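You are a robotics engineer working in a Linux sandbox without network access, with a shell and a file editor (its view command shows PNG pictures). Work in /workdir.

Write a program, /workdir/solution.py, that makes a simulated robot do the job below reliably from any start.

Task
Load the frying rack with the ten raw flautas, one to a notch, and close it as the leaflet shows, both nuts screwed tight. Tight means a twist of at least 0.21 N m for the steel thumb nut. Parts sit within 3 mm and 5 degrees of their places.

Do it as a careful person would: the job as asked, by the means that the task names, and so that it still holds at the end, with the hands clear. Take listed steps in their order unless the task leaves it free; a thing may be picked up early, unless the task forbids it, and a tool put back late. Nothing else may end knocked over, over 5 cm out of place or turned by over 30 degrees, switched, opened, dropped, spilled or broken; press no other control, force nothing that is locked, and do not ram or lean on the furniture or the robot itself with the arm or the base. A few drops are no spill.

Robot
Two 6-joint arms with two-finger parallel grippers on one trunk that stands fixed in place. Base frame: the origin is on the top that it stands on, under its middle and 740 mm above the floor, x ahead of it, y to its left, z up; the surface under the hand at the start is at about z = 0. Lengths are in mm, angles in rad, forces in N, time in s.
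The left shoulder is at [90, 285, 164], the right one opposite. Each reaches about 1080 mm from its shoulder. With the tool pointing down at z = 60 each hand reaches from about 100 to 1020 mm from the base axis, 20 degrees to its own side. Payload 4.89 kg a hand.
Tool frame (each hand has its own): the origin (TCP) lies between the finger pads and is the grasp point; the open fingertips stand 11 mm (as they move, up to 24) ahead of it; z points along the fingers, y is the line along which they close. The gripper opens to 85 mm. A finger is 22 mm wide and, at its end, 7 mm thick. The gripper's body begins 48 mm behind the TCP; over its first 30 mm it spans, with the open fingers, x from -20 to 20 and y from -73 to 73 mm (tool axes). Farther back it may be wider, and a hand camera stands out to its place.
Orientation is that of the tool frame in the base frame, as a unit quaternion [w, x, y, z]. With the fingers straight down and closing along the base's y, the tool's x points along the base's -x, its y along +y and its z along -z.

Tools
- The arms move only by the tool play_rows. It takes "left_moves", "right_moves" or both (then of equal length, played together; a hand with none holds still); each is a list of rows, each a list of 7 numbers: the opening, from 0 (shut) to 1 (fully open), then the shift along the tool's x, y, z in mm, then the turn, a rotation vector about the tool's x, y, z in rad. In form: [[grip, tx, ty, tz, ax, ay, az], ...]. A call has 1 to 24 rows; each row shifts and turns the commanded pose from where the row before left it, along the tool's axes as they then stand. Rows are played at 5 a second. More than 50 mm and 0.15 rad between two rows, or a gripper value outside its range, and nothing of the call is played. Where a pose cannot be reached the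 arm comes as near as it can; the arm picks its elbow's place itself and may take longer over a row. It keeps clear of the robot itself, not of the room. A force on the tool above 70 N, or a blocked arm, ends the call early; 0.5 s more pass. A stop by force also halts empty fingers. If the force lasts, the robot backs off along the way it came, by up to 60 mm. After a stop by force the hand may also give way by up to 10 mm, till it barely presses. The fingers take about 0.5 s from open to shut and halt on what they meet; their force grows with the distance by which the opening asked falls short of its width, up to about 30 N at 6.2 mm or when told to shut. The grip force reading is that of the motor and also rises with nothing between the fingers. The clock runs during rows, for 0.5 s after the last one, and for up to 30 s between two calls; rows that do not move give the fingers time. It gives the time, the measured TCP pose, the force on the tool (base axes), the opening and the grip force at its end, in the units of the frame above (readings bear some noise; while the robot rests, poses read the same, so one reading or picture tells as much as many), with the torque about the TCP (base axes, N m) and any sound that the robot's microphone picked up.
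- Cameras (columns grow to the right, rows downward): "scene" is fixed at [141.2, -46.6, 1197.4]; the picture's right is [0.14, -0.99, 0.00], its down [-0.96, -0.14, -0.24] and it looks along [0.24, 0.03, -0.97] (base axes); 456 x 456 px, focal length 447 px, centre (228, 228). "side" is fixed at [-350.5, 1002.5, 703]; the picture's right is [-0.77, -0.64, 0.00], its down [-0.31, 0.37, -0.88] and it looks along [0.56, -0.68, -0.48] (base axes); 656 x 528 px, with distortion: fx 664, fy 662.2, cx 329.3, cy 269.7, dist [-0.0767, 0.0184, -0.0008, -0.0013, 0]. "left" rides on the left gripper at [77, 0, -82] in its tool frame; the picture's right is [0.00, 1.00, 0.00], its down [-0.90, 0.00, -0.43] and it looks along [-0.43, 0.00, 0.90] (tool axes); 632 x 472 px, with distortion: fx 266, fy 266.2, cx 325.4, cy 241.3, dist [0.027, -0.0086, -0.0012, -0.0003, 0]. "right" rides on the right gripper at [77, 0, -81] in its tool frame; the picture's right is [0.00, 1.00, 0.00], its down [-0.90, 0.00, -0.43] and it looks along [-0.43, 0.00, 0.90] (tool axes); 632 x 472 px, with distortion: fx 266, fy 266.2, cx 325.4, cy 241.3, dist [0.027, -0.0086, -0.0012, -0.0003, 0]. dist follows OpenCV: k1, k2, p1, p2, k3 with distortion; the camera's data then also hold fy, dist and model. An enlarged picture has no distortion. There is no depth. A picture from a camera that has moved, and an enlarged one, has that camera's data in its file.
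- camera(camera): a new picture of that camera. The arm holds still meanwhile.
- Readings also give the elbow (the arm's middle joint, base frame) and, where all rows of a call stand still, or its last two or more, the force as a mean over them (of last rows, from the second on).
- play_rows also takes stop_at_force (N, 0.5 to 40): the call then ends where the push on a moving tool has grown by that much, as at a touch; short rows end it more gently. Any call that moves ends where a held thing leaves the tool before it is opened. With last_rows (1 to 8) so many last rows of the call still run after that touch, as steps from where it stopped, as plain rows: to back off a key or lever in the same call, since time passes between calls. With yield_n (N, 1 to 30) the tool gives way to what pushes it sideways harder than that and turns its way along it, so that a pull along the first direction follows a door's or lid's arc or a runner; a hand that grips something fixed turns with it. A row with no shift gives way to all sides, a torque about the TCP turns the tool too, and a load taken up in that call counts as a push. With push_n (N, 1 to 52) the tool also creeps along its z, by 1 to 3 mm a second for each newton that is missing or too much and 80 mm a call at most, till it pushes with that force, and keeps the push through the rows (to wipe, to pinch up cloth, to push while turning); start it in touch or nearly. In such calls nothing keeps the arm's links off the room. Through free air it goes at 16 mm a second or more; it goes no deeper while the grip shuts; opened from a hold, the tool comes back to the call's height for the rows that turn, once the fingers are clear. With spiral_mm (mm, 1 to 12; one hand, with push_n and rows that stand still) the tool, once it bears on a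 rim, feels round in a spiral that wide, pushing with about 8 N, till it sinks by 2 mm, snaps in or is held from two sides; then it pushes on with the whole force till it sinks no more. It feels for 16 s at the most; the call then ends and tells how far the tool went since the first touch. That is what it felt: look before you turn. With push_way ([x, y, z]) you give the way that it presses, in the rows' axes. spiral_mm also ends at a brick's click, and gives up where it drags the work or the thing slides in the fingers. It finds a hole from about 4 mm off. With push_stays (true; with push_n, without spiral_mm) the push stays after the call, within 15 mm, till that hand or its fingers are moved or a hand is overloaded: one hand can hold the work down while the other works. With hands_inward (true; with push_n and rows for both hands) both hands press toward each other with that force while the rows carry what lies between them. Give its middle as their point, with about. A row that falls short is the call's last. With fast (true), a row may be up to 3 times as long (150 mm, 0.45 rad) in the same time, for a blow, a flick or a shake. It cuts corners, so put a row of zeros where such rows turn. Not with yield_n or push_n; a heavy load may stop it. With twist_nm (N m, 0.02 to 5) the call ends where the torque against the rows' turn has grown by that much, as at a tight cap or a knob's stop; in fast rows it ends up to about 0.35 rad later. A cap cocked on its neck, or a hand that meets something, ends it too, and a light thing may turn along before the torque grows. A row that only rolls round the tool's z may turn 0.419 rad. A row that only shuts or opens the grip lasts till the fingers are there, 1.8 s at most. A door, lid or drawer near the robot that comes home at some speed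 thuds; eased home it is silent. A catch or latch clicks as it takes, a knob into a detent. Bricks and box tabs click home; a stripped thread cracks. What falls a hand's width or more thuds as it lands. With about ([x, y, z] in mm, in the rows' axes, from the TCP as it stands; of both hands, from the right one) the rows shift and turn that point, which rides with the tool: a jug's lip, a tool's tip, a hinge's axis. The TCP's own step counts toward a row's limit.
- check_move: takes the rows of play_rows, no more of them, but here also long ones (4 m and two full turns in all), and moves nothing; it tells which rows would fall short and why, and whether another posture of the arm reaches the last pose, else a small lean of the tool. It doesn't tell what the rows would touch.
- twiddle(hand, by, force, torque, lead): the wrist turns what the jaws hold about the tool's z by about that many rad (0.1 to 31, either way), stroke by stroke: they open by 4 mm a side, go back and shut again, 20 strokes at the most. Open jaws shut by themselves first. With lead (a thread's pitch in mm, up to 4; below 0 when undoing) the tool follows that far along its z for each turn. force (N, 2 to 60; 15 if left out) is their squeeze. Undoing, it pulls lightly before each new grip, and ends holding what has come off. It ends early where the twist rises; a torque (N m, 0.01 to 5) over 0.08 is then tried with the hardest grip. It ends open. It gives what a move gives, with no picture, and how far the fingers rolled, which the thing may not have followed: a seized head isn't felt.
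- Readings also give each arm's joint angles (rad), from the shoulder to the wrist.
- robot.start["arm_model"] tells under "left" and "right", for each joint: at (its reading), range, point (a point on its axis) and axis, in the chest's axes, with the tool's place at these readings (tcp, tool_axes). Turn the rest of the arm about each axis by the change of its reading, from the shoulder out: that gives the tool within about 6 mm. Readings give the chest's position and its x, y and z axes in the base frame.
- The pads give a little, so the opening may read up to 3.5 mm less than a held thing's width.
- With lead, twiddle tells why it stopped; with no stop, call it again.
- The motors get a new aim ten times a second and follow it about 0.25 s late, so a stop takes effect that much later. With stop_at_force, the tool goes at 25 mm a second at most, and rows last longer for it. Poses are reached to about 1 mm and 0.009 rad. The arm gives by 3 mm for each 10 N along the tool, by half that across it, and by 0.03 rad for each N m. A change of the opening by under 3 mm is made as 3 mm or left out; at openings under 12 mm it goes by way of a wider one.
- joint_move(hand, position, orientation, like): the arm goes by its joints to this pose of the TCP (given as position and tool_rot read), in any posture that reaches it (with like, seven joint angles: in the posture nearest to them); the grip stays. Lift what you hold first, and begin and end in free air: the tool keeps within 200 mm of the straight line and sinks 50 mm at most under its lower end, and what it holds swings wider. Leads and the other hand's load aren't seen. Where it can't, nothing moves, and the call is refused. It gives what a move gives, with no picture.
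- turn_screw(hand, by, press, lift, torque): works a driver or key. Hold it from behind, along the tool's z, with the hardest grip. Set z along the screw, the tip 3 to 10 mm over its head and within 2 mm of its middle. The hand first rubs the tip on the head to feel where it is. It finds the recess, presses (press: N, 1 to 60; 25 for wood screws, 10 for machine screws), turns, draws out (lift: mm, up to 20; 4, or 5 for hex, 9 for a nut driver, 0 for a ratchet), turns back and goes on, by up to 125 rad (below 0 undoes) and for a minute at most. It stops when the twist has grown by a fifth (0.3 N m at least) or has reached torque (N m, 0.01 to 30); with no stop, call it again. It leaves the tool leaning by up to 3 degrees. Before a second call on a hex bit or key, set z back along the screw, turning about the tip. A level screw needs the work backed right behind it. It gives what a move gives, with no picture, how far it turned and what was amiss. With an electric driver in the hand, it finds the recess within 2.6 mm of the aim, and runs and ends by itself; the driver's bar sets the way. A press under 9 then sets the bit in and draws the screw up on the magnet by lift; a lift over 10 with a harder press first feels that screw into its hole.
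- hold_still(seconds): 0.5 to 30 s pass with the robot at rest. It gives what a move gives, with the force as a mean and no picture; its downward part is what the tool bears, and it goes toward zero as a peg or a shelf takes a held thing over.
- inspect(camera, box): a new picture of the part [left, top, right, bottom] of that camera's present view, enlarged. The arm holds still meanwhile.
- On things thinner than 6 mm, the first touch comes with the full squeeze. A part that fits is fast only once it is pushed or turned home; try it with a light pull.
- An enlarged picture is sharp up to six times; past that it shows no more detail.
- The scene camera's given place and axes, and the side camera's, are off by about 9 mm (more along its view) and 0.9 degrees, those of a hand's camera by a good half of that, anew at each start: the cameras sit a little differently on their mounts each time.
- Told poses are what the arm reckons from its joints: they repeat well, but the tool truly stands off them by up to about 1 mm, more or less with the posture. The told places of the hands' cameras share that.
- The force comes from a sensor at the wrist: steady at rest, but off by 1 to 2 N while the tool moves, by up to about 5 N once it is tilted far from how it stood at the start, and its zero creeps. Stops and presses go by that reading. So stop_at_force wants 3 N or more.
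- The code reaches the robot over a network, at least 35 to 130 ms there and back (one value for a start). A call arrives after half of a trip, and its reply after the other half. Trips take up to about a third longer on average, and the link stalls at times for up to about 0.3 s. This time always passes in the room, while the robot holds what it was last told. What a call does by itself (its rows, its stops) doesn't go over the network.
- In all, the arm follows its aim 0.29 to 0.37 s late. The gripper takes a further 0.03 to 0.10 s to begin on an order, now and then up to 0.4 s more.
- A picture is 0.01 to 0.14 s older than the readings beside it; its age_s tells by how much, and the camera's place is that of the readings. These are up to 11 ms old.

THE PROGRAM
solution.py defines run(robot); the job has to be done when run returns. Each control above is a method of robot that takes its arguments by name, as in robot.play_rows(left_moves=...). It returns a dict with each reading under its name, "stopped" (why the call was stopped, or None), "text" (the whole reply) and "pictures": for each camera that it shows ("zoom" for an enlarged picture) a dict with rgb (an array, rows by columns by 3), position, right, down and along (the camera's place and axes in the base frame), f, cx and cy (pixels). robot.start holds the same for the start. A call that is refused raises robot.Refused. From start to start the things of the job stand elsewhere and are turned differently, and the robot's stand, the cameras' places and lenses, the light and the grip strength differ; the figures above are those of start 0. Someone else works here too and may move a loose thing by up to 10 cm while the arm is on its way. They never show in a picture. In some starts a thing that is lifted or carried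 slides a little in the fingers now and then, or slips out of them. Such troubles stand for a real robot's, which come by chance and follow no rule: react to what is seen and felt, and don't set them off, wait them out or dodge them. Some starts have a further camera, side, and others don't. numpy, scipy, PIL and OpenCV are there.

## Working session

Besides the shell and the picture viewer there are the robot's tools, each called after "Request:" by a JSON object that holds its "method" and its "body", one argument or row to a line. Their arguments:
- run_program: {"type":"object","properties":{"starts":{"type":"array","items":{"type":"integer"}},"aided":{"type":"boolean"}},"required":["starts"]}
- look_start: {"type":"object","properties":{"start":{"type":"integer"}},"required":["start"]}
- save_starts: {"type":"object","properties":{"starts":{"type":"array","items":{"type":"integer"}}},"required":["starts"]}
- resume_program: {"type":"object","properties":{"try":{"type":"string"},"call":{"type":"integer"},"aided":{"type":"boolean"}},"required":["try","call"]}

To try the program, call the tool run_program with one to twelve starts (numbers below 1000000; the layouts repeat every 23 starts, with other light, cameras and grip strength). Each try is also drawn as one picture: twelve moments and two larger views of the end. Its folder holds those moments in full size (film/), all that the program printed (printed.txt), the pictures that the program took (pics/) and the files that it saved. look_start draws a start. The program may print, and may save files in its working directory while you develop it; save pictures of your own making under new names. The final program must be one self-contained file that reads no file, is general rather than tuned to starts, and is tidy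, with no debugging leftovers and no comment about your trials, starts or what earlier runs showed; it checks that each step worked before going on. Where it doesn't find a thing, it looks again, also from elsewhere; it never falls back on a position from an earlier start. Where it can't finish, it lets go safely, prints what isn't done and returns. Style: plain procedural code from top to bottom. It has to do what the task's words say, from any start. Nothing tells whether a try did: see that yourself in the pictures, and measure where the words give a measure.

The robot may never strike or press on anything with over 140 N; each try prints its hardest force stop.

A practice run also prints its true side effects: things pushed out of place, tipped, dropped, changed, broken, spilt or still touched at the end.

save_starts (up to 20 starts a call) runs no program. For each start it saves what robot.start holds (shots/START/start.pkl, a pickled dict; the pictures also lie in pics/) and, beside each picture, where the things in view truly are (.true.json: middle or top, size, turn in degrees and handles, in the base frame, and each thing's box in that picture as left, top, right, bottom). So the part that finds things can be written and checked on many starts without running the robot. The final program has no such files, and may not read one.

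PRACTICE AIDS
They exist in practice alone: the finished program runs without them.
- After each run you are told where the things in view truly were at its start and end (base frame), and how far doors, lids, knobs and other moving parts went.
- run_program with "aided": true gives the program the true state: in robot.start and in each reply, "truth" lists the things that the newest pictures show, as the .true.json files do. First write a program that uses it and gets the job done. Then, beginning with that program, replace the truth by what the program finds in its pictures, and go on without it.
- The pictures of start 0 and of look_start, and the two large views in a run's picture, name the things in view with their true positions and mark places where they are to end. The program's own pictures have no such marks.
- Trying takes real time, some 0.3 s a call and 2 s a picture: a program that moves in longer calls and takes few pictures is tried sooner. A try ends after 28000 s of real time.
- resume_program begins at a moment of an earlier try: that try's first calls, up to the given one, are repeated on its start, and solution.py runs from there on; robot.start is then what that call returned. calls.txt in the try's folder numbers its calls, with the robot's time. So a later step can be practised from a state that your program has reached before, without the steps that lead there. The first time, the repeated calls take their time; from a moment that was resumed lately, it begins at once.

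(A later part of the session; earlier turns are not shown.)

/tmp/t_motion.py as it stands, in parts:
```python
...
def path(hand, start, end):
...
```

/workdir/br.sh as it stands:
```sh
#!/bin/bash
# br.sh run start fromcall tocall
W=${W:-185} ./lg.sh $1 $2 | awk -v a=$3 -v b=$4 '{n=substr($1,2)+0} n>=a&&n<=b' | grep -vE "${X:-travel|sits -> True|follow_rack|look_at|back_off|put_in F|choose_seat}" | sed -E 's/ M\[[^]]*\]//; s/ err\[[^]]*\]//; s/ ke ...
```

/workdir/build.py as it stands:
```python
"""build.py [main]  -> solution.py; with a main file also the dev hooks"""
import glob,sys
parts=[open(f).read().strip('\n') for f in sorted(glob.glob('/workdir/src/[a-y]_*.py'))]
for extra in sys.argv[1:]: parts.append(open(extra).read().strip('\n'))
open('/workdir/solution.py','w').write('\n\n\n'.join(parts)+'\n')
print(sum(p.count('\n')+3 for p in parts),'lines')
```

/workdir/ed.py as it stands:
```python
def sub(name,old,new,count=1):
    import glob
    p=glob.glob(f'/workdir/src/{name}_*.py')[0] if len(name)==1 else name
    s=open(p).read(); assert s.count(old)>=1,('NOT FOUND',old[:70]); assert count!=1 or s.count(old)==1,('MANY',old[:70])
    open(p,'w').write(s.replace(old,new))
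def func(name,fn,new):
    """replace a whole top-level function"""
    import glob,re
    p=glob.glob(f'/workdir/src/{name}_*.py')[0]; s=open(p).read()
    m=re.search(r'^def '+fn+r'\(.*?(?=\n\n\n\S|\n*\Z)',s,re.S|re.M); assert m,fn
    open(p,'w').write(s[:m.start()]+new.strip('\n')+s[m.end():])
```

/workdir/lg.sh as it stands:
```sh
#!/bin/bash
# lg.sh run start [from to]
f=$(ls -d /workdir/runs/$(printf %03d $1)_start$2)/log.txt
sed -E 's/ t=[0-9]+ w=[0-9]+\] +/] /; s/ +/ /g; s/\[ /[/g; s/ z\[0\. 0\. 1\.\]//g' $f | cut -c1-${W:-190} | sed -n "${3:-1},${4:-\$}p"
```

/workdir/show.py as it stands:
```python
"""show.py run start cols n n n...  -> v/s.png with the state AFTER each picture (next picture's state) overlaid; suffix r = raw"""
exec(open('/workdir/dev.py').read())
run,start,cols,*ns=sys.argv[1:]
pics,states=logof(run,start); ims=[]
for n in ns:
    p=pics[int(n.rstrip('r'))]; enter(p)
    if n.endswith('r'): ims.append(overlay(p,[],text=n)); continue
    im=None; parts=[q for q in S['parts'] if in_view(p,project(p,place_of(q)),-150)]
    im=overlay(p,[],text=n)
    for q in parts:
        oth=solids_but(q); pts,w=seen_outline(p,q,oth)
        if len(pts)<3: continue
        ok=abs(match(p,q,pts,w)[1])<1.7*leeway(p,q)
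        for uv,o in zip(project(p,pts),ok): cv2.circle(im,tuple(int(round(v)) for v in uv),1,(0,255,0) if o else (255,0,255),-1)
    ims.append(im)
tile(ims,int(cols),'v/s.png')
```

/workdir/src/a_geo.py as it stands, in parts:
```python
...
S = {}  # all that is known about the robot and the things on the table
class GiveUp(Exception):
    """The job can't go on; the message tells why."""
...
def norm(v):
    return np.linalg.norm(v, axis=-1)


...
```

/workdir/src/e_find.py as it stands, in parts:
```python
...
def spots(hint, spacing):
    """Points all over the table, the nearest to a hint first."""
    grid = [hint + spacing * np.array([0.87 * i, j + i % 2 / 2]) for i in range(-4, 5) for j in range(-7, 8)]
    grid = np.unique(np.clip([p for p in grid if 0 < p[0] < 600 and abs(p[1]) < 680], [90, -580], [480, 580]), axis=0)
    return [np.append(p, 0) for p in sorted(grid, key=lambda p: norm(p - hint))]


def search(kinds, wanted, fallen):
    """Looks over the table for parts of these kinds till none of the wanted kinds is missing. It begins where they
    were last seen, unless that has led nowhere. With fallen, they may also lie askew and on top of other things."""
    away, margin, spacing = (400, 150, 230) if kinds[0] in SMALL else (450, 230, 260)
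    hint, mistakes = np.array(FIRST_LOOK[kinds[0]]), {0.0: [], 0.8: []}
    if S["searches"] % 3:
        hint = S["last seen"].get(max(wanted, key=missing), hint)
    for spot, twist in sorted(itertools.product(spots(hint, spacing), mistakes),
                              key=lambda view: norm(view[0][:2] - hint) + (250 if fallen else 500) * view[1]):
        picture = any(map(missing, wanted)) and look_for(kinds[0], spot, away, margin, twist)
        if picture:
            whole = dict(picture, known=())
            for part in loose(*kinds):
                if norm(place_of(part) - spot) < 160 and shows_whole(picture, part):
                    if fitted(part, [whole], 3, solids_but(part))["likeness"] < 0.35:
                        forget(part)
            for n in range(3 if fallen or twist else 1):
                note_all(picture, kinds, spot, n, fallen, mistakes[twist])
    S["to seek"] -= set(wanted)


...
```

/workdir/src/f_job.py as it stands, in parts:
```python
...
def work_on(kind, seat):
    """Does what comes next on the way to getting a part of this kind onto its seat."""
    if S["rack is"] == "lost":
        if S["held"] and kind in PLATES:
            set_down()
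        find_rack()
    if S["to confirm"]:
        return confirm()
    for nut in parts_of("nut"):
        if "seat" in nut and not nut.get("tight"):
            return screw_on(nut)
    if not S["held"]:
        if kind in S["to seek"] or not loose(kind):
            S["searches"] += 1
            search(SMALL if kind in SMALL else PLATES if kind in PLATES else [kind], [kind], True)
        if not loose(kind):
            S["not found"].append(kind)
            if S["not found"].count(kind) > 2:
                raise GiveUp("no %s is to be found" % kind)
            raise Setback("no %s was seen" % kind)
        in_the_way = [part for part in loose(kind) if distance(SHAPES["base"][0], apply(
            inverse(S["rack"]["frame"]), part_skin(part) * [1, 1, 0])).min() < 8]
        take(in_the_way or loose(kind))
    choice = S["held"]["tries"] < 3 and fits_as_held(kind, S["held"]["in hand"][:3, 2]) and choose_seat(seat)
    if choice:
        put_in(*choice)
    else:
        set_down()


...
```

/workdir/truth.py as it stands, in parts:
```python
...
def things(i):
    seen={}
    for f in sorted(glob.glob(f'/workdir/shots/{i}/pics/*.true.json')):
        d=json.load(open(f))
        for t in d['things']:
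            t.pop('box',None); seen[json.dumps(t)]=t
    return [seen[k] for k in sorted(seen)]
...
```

View /workdir/v/s.png

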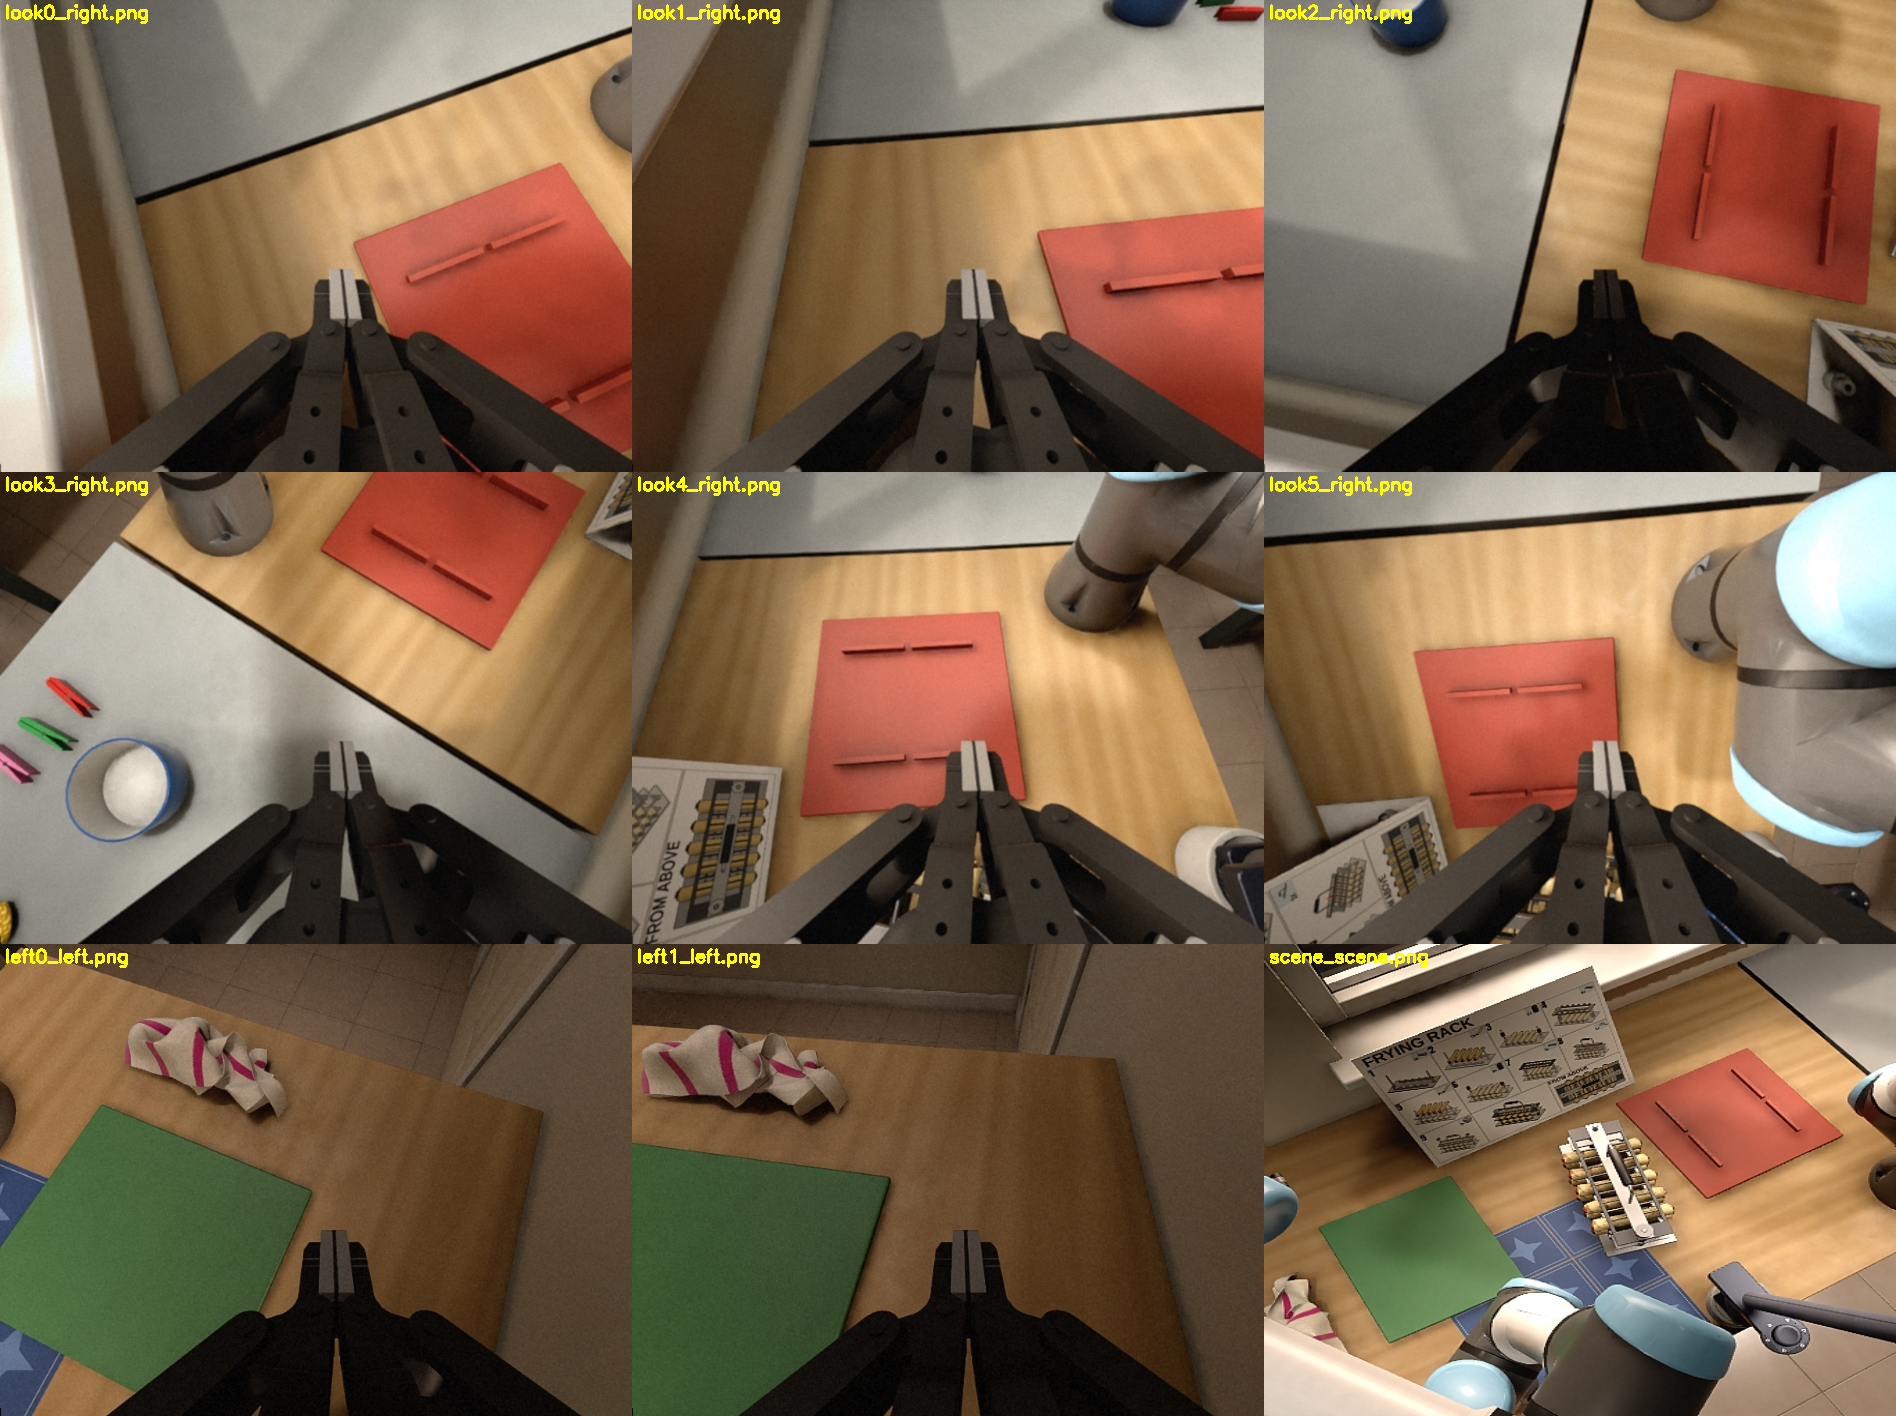

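```bash
cd /workdir && cat > /tmp/srch.py <<'E'
import glob,re,numpy as np
for f in sorted(glob.glob('/workdir/runs/0[34]*/log.txt')):
    L=open(f,errors='ignore').read().split('\n')
    n=0; best=0; far=0; lost=None; fars=[]
    for l in L:
        if re.search(r'\] +forget',l):
            n+=1; best=max(best,n); q=re.search(r'forget +(\w+)\[([^\]]*)\]',l); lost=(q.group(1),np.array(q.group(2).split(),float))
        if re.search(r'\] +(put_in F|set_down)',l): n=0
        q=re.search(r'note +(\w+)\[([^\]]*)\](.*)-> True',l)
        if q and lost and q.group(1)==lost[0]:
            d=np.linalg.norm((np.array(q.group(2).split(),float)-lost[1])[:2]); lost=None
            if d>170: fars.append((q.group(1),round(d)))
    if best>1 or fars: print(f.split('/')[-2],best,fars)
E
python3 /tmp/srch.py; for s in 219 220 227; do echo == $s; cat runs/042_start$s/printed.txt; done
```

```text
030_start166 4 []
032_start173 3 []
032_start175 5 []
032_start177 2 []
032_start190 3 []
034_start173 2 []
036_start203 2 []
036_start204 1 [('spacer', 387)]
038_start222 14 [('nut', 448)]
038_start226 28 []
041_start210 3 []
041_start213 2 []
041_start226 3 []
042_start219 2 []
042_start223 2 []
042_start224 3 [('nut', 840)]
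== 219
Trying again: the flauta left the fingers
Trying again: the flauta left the fingers
Trying again: the grid isn't where it was
The rack is loaded and closed, and both nuts are tight.
== 220
Trying again: the spacer isn't where it was
The rack is loaded and closed, and both nuts are tight.
== 227
Trying again: the flauta isn't where it was
Trying again: the flauta left the fingers
Trying again: the handle left the fingers
The rack is loaded and closed, and both nuts are tight.
```

```bash
cd /workdir && cp -r src src_old11 && python3 - <<'E'
import sys; sys.path.insert(0,'/workdir')
from ed import *
sub('e','''    were last seen, unless that has led nowhere. With fallen, they may also lie askew and on top of other things."""''',
'''    were last seen, unless that has led nowhere. With fallen, they may also lie askew and on top of other things, but
    not at the far end of the table."""''')
sub('e','''sorted(itertools.product(spots(hint, spacing), mistakes),''','''sorted(itertools.product(spots(hint, spacing)[:12 if fallen else None], mistakes),''')
sub('f','''            S["searches"] += 1
''','''            if S["searches"] > 7 or S["not found"].count(kind) > 2:
                raise GiveUp("no %s is to be found within reach" % kind)
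            S["searches"] += 1
''')
sub('f','''            if S["not found"].count(kind) > 2:
                raise GiveUp("no %s is to be found" % kind)
''','')
E
diff -r src src_old11; W=200 ./br.sh 42 219 480 620 | grep -E "grid|raised" | head -20;  W=200 ./br.sh 42 220 0 700 | grep -B3 -A12 "raised" | head -40
```

```text
diff -r src/e_find.py src_old11/e_find.py
276,277c276
<     were last seen, unless that has led nowhere. With fallen, they may also lie askew and on top of other things, but
<     not at the far end of the table."""
---
>     were last seen, unless that has led nowhere. With fallen, they may also lie askew and on top of other things."""
282c281
<     for spot, twist in sorted(itertools.product(spots(hint, spacing)[:12 if fallen else None], mistakes),
---
>     for spot, twist in sorted(itertools.product(spots(hint, spacing), mistakes),
diff -r src/f_job.py src_old11/f_job.py
550,551d549
<             if S["searches"] > 7 or S["not found"].count(kind) > 2:
<                 raise GiveUp("no %s is to be found within reach" % kind)
555a554,555
>             if S["not found"].count(kind) > 2:
>                 raise GiveUp("no %s is to be found" % kind)
[552] ==== FILL grid [0. 0. 81.5]
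[553] ==== FILL grid [0. 0. 81.5]
[555] choose_grip -> right [grid[412.6 -251.8 18.9] yaw91.5 L0.58, T[390.2 -252.4 36.9] yaw0.03 lean[0. -0.], 44.40]
[558] refit -> False [pic111] grid[412.6 -251.8 18.9] yaw91.5 L0.58
[558] forget grid[412.6 -251.8 18.9] yaw91.5 L0.58
[560] ==== FILL grid [0. 0. 81.5]
[564] candidates -> grid 20: [413. -252. 19.]0.68 [413. -272. 18.]0.52 [412. -231. 19.]0.51 [414. -293. 18.]0.42 [411. -211. 19.]0.42 [416. -252. 26.]0.42 [411. -190. 19.]0.38 [415. -231. 26.]0.35 [41
[568] note grid[412.6 -251.8 19. ] yaw91.5 L0.68 -> True ['grid[411.8 -231.2 18.1] yaw91.6 z[0.01 0.01 1. ] L0.52', 'grid[411.8 -231.2 18.1] yaw91.6 z[0.01 0.01 1. ] L0.52']
[569] choose_grip -> right [grid[412.5 -251.9 18.4] yaw91.5 L0.62, T[390. -252.5 36.4] yaw0.03 lean[0. -0.], 44.40]
[572] refit -> True [pic114] grid[412.6 -252. 20. ] yaw91.5 L0.43
[574] refit -> True [pic114, pic115] grid[412.6 -251.9 19.9] yaw91.5 L0.42
```

```bash
cd /workdir && cat src/d_vision.py
```

```text
# ---------------------------------------------------------------- pictures
# A picture is a dict with rgb, the camera's frame, f, its centre, and the edges found in it.
BINS = 12


def camera_frame(T):
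    return T @ CAMERA @ S["mount"][S["hand"]]


def shoot(points, margin):
    """An enlarged picture from the hand's camera that shows these points with a margin round them."""
    points = apply(inverse(camera_frame(tool())), np.reshape(points, (-1, 3)))
    lens, depth = S["lens"][S["hand"]], np.maximum(points[:, 2:], 40.0)
    low = ((points[:, :2] - margin) * lens["f"] / depth).min(0)
    high = ((points[:, :2] + margin) * lens["f"] / depth).max(0)
    size = np.array(lens["rgb"].shape[1::-1])
    half = size * np.clip(max((high - low) / size), 1 / 6, 1) / 2
    middle = np.clip((low + high) / 2 + [lens["cx"], lens["cy"]], half, size - half)
    corners = [int(round(v)) for v in (*middle - half, *middle + half)]
    zoom = call("inspect", camera=S["hand"], box=corners)["pictures"]["zoom"]
    axes = Rotation.from_matrix(np.column_stack([zoom["right"], zoom["down"], zoom["along"]]))
    T = shift(*reading("position")) @ turn(*axes.as_rotvec()) @ turn(*-rotvec(CAMERA))
    hands = [dict(solid, frame=T @ solid["frame"], half=solid["half"] + 1) for solid in fingers(reading("width"))]
    return dict(rgb=zoom["rgb"], tool=T, frame=camera_frame(T), f=zoom["f"], hands=hands,
                centre=np.array([zoom["cx"], zoom["cy"]]) - 0.5)


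def project(picture, points):
    p = apply(inverse(picture["frame"]), points)
    return picture["centre"] + picture["f"] * p[..., :2] / np.maximum(p[..., 2:], 1.0)


def on_level(picture, pixels, z):
    """Where the rays through pixels meet the level z."""
    eye = place_of(picture)
    rays = np.insert((pixels - picture["centre"]) / picture["f"], 2, 1.0, axis=-1) @ picture["frame"][:3, :3].T
    return eye + rays * (z - eye[2]) / np.minimum(rays[..., 2:], -1e-3)


def in_view(picture, pixels, border=3):
    return ((pixels > border) & (pixels < np.array(picture["rgb"].shape[1::-1]) - 1 - border)).all(-1)


def sample(image, pixels):
    pixels = np.float32(pixels).reshape(1, -1, 2)
    rows = [cv2.remap(image, pixels[:, i:i + 30000], None, cv2.INTER_LINEAR, borderMode=cv2.BORDER_REPLICATE)[0]
            for i in range(0, pixels.shape[1], 30000)]
    return np.concatenate(rows)


def yellowness(rgb):
    return np.minimum(rgb[..., 0], rgb[..., 1]) - rgb[..., 2]


def find_edges(image, light, blur, contrast):
    """Points on the edges in an image, finer than a pixel, and the directions in which the edges run."""
    image, light = cv2.GaussianBlur(image, (0, 0), blur), cv2.GaussianBlur(light, (0, 0), 1.2 + blur)
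    gx, gy = cv2.Sobel(image, -1, 1, 0) / 8, cv2.Sobel(image, -1, 0, 1) / 8
    xx, yy, xy = (gx * gx).mean(2), (gy * gy).mean(2), (gx * gy).mean(2)
    strength = np.sqrt((xx + yy + np.hypot(xx - yy, 2 * xy)) / 2)
    noise = np.percentile(strength[(light > 5) & (light < 245)], 35)
    v, u = np.nonzero(strength > np.maximum(2.3 * noise, contrast * light / 2.5 / np.hypot(blur, 1)))
    angle = np.arctan2(2 * xy[v, u], (xx - yy)[v, u]) / 2
    pixels, across = np.stack([u, v], 1), np.stack([np.cos(angle), np.sin(angle)], 1)
    before, here, after = sample(strength, pixels - across), strength[v, u], sample(strength, pixels + across)
    beside = np.minimum(*(sample(strength, pixels + side * 3.5 * blur * across) for side in (-1, 1)))
    peak = (here > before) & (here >= after) & (here - beside > 1.6 * noise) & (here > 1.6 * beside)
    offset = (after - before)[peak] / (4 * here - 2 * before - 2 * after)[peak]
    return pixels[peak] + offset[:, None] * across[peak], across[peak] @ [[0, 1], [-1, 0]]


def bin_of(ways):
    return np.int32(np.round(np.arctan2(ways[..., 1], ways[..., 0]) / np.pi * BINS)) % BINS


def edge_gaps(pixels, ways, size):
    """For each direction an image of how far the nearest edge that runs that way is."""
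    pixels = np.int32(np.round(pixels))
    inside = ((pixels >= 0) & (pixels < size)).all(1)
    (u, v), angle = pixels[inside].T, np.arctan2(ways[inside, 1], ways[inside, 0]) / np.pi * BINS
    blank = np.ones((BINS, size[1], size[0]), np.uint8)
    for near in (-0.6, 0, 0.6):
        blank[np.int32(np.round(angle + near)) % BINS, v, u] = 0
    return np.stack([np.minimum(cv2.distanceTransform(b, cv2.DIST_L2, 3), 999) for b in blank])


def keyed(pixels, ways):
    """Edge points with their directions as further coordinates, so that nearness takes both."""
    return np.column_stack([pixels, 3 * (ways[:, 0] ** 2 - ways[:, 1] ** 2), 6 * ways[:, 0] * ways[:, 1]])


def edges(picture, part):
    """The edges of a picture that suit a part; they are worked out once. Where the picture names known things, their
    edges are left out."""
    name = "dough edges" if part["kind"] == "flauta" else "edges"
    if name not in picture:
        rgb, size = np.float32(picture["rgb"]), pixel_size(picture, place_of(part))
        light = rgb.mean(2)
        if name == "edges":
            pixels, ways = find_edges(rgb, light, 0.8, 0.04)
        else:
            dough = np.dstack([yellowness(rgb), 0.35 * light])
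            pixels, ways = find_edges(dough, light + 40, np.clip(1.1 / size, 1, 4), 0.07)
        for thing in picture.get("known", ()):
            known, runs = trace(picture, *outline(thing, place_of(picture), 1.5, solids_but(thing)))
            strange = cKDTree(keyed(size * known, runs)).query(keyed(size * pixels, ways))[0] > 1.8
            pixels, ways = pixels[strange], ways[strange]
        picture[name] = dict(pixels=pixels, ways=ways, tree=cKDTree(keyed(pixels, ways)),
                             gaps=edge_gaps(pixels, ways, picture["rgb"].shape[1::-1]))
    return picture[name]


def pixel_size(picture, point):
    return max(apply(inverse(picture["frame"]), point)[2], 40.0) / picture["f"]


def seen_outline(picture, part, others):
    """The part's outline, as far as it should show in a picture."""
    step = STEP.get(part["kind"], 3.5)
    points, ways = outline(part, place_of(picture), step, list(others) + picture["hands"])
    shows = in_view(picture, project(picture, points))
    return points[shows], ways[shows]


def trace(picture, points, ways):
    pixels = project(picture, points)
    return pixels, unit(project(picture, points + 0.1 * ways) - pixels)


def match(picture, part, points, ways):
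    """For points of an outline: the way across it in the picture, and how many pixels that way the next edge lies."""
    pixels, runs = trace(picture, points, ways)
    found, across = edges(picture, part), runs @ [[0, -1], [1, 0]]
    nearest = found["tree"].query(keyed(pixels, runs))[1]
    step = found["pixels"][nearest] - pixels
    miss = (step * across).sum(1)
    alike = abs((found["ways"][nearest] * runs).sum(1)) > 0.9
    return across, np.where(alike & (abs((step * runs).sum(1)) < 1.5 + abs(miss) / 2), miss, 999.0)


def leeway(picture, part):
    """How many pixels an edge may lie off the part's outline."""
    return max(0.8, part.get("play", ROUGHNESS.get(part["kind"], 0.25)) / pixel_size(picture, place_of(part)))


def likeness(picture, part, others=()):
    """The share of the part's outline that a picture shows; edges of all directions have to show."""
    points, ways = seen_outline(picture, part, others)
    if len(points) < 12:
        return 0.0
    across, miss = match(picture, part, points, ways)
    allowed = np.full(len(points), leeway(picture, part))
    if part["kind"] in SMALL:  # their polished sides mirror what is behind them, and so may seem narrower
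        inward = miss * ((project(picture, place_of(part)) - project(picture, points)) * across).sum(1) > 0
        allowed[inward & (abs(ways @ part["frame"][:3, 2]) > 0.99)] = leeway(picture, dict(part, play=1.5))
    shown = np.exp(-(miss / allowed / 1.7) ** 2)
    length = norm(project(picture, points + ways) - project(picture, points))
    angles = np.arange(8) * np.pi / 8
    weights = length * (np.stack([np.cos(angles), np.sin(angles)], 1) @ across.T) ** 6
    worst = min((weights @ shown + 0.5 * length.mean()) / (weights.sum(1) + length.mean()))
    score = np.sqrt(worst * (length @ shown) / length.sum())
    return float(score * coloured(picture, part, others) if part["kind"] in ("flauta", "tray", "board") else score)


def coloured(picture, part, others):
    """The share of a part's top that has its colour in a picture: the dough's, the tray's red, the board's green or
    the grey of metal."""
    kind, eye = part["kind"], place_of(picture)
    if kind == "flauta":
        points = apply(part["frame"], [[x, 0, 0] for x in range(-60, 61, 4)])
        points = points + 12 * unit(eye - points)
    elif kind in ("tray", "board"):
        points = apply(part["frame"], [[x, y, 8] for x in range(-135, 136, 15) for y in range(-120, 121, 20)])
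    else:
        points = apply(part["frame"], 0.8 * kind_skin(kind))
        points = points[points[:, 2] > points[:, 2].max() - 4]
    points = points[~hidden(points, eye, list(others) + picture["hands"], 0.5)]
    pixels = project(picture, points)[in_view(picture, project(picture, points))]
    if not len(pixels):
        return 0.0
    colours = sample(picture["rgb"], pixels).astype(float)
    red, green, _ = colours.T
    tests = {"flauta": (yellowness(colours) > 0.1 * red) & (red > 0.97 * green), "tray": red > 1.45 * green,
             "board": green > 1.12 * red}
    return np.mean(tests.get(kind, np.ptp(colours, axis=1) < 0.3 * (colours.max(1) + 15)))


def nudged(frame, about, change):
    """A frame shifted and turned by six numbers along and round the axes of another."""
    return about @ shift(*change[:3]) @ turn(*change[3:]) @ inverse(about) @ frame


def slopes(picture, points, about, slack):
    """How far the points move in the picture for each of the six nudges, by its slack."""
    pixels = project(picture, points)
    return np.stack([project(picture, apply(nudged(np.eye(4), about, 0.01 * change), points)) - pixels
                     for change in np.diag(slack)], -1) * 100


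def fit(part, pictures, slack, about=None, others=()):
    """Moves a part till its outline lies on the edges in the pictures. Slack is how far it may be off, along and
    round the axes of the frame about (the base's axes at the part if left out). Gives the part with its likeness."""
    about = shift(*part["frame"][:3, 3]) if about is None else about
    slack, change, random = np.array(slack, float), np.zeros(6), np.random.default_rng(0)
    views = [(p, *seen_outline(p, part, others)) for p in pictures]
    views = [view for view in views if len(view[1]) >= 12]
    if not views:
        return dict(part, likeness=0.0)
    linear = []
    for picture, points, ways in views:
        some = random.permutation(len(points))[:250]
        pixels, runs = trace(picture, points[some], ways[some])
        linear.append((picture, pixels, bin_of(runs), slopes(picture, points[some], about, slack)))
    guesses = np.zeros((1, 6))
    for spread in (1.0, 0.45, 0.2, 0.09):
        guesses = np.repeat(guesses, 600 // len(guesses), 0)
        guesses[1:] += random.normal(0, spread, (len(guesses) - 1, 6)) * (slack > 0)
        worth = -0.004 * (guesses ** 2).sum(1)
        for picture, pixels, bins, slope in linear:
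            gaps, size = edges(picture, part)["gaps"], np.array(picture["rgb"].shape[1::-1]) - 1
            u, v = np.int32(np.clip(pixels[:, :, None] + slope @ guesses.T + 0.5, 0, size[:, None])).transpose(1, 0, 2)
            width = max(leeway(picture, part), 0.25 * spread * np.sqrt((slope ** 2).sum((1, 2)).mean()))
            worth += (1 / (1 + (gaps[bins[:, None], v, u] / width) ** 2)).mean(0) / len(linear)
        guesses = guesses[np.argsort(-worth)[:12]]
    change = guesses[0]
    for width in (3.0, 2.0, 1.5, 1.0, 1.0, 1.0, 1.0):
        moved = dict(part, frame=nudged(part["frame"], about, change * slack))
        normal, pull = np.eye(6), -change
        for picture, _, _ in views:
            points, ways = seen_outline(picture, moved, others)
            if len(points):
                across, miss = match(picture, part, points, ways)
                rows = np.einsum("ij,ijk->ik", across, slopes(picture, points, about, slack))
                allowed = leeway(picture, part)
                weight = np.exp(-(miss / allowed / width / 1.7) ** 2) / allowed ** 2 / 4
                normal, pull = normal + (rows.T * weight) @ rows, pull + (rows.T * weight) @ miss
        change = change + np.linalg.solve(normal, pull)
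    part = dict(part, frame=nudged(part["frame"], about, change * slack))
    return dict(part, likeness=min(likeness(picture, part, others) for picture, _, _ in views))


def sweep(picture, guesses, reach, count):
    """Slides parts that all stand at one spot over the level, by up to reach. Gives the places that suit the picture
    best, as parts with a rough likeness."""
    kind, middle = guesses[0]["kind"], guesses[0]["frame"][:3, 3]
    size = max(norm(s["frame"][:3, 3]) + norm(s["half"]) for s in SHAPES[kind])
    cell = 2.0 if size > 100 else 1.0
    n, pad, level = int(reach / cell), int((size + 30) / cell), middle[2] + LEVEL.get(kind, 0)
    corner = middle[:2] - (n + pad) * cell

    def flattened(pixels, runs):
        spots = on_level(picture, pixels, level)[:, :2]
        return (spots - corner) / cell, unit(on_level(picture, pixels + runs, level)[:, :2] - spots)

    found = edges(picture, guesses[0])
    gaps = edge_gaps(*flattened(found["pixels"], found["ways"]), (2 * (n + pad) + 1,) * 2)
    nearness = np.uint16(40 * np.exp(-(gaps / 1.8) ** 2))
    best, which = np.zeros((2 * n + 1,) * 2), np.zeros((2 * n + 1,) * 2, int)
    for k, guess in enumerate(guesses):
        cells, runs = flattened(*trace(picture, *outline(guess, place_of(picture), 2.5 * STEP.get(kind, 3.5))))
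        total = np.zeros(best.shape, np.uint16)
        for (u, v), b in zip(np.clip(np.int32(np.round(cells)) - n, 0, 2 * pad), bin_of(runs)):
            total += nearness[b, v:v + 2 * n + 1, u:u + 2 * n + 1]
        share = total / (40 * len(cells))
        which[share > best] = k
        best = np.maximum(best, share)
    v, u = np.nonzero(best == ndimage.maximum_filter(best, int(11 / cell)))
    return [dict(guesses[which[v[i], u[i]]], likeness=best[v[i], u[i]],
                 frame=shift((u[i] - n) * cell, (v[i] - n) * cell) @ guesses[which[v[i], u[i]]]["frame"])
            for i in np.argsort(-best[v, u])[:count]]


STEP = {"spacer": 1.5, "nut": 1.5, "flauta": 2.5}  # between the points of an outline
ROUGHNESS = {"flauta": 1.7, "nut": 0.3}  # how far true edges stray from the shape
LEVEL = {"base": 8, "board": 8, "tier": 8, "grid": 8, "handle": 5}  # the height of most edges in the part's frame
```

```bash
cd /workdir && python3 show.py 42 219 2 111 112 114 115; cat /tmp/st2.py | head -40
```

```text
import glob,re,collections
import numpy as np
D=collections.defaultdict(list)
for f in sorted(glob.glob('runs/0[23]*/log.txt')):
    if f<'runs/028': continue
    kind=None
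    for l in open(f):
        if not l.strip(): continue
        m=re.search(r'==== FILL (\w+)',l)
        if m: kind=m.group(1)
        w=f[5:-8]+l.split()[0]
        m=re.search(r'refit -> True \[(.*?)\] (\w+)\[.*L([\d.]+)',l)
        if m: D['refit '+m.group(2)].append((float(m.group(3)),w))
        m=re.search(r'sits -> (\w+) (\w+) L([\d.]+)',l)
        if m: D['sits %s %s'%(m.group(2),m.group(1))].append((float(m.group(3)),w))
        m=re.search(r'look_in_hand -> .*kept ([\d.]+) slid ([\d.]+)',l)
        if m: D['hand '+kind].append((max(float(m.group(1)),float(m.group(2))),w))
        m=re.search(r'follow_rack -> .*L([\d.]+)',l)
        if m: D['rack '+kind].append((float(m.group(1)),w))
        m=re.search(r'screw_on -> .*L([\d.]+)',l)
        if m and 'rise 0.0 ' not in l: D['screw'].append((float(m.group(1)),w))
        m=re.search(r'candidates -> base 0: \[.*?\]([\d.]+)',l)
        if m: D['find rack '+str(kind)].append((float(m.group(1)),w))
for k in sorted(D):
    v=sorted(D[k]); a=np.array([x for x,_ in v]); print('%-20s n%4d med %.2f p5 %.2f'%(k,len(a),np.median(a),np.percentile(a,5)),' '.join('%.2f(%s)'%x for x in v[:3]))
```

View /workdir/v/s.png

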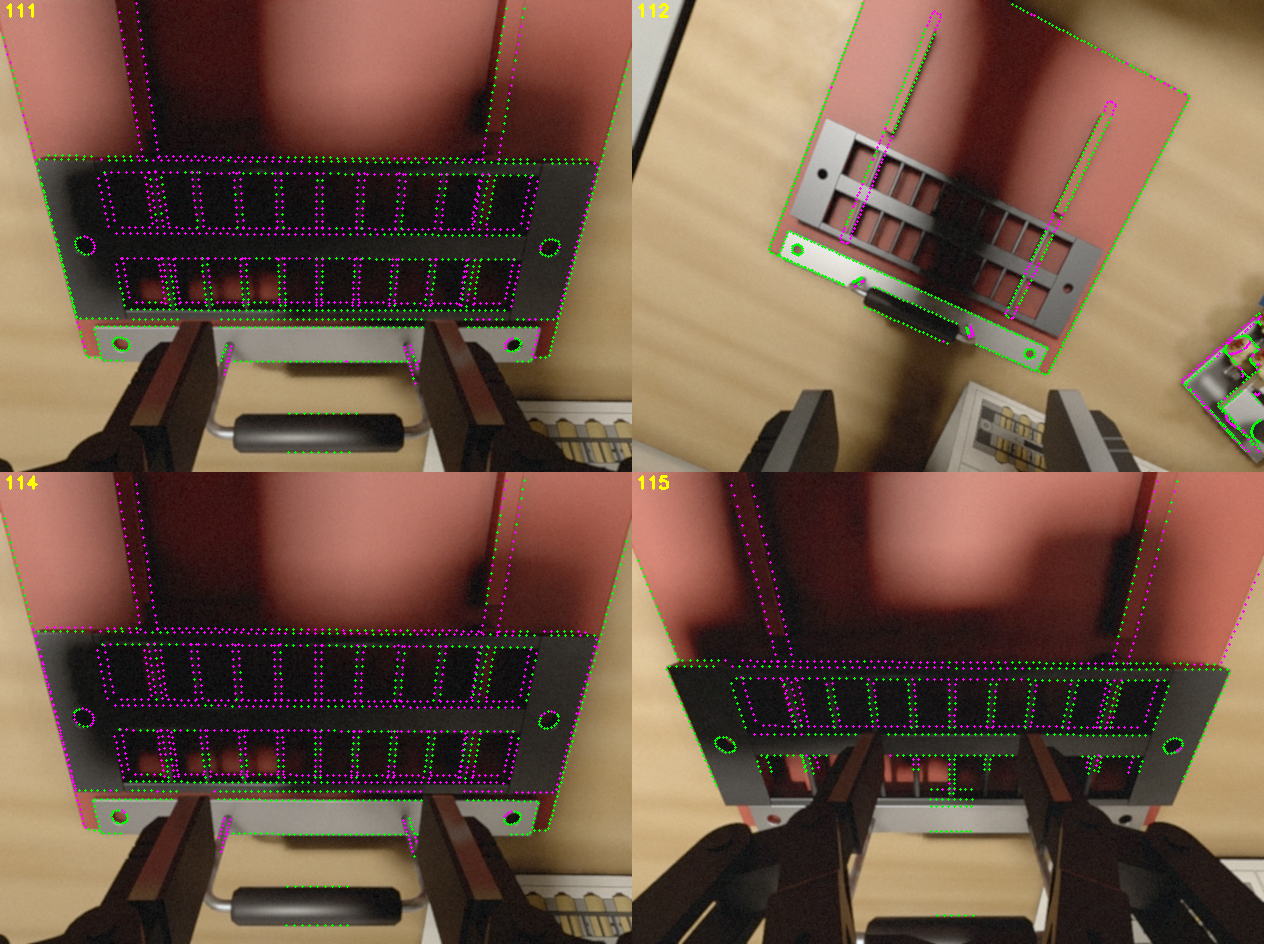

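```bash
cd /workdir && python3 build.py hooks.py && python3 -m pyflakes solution.py 2>&1 | head -5; df -h /workdir | tail -1
```

```text
1929 lines
python3.13: No module named pyflakes
/dev/vda        252G  9.9G   72G  13% /
```

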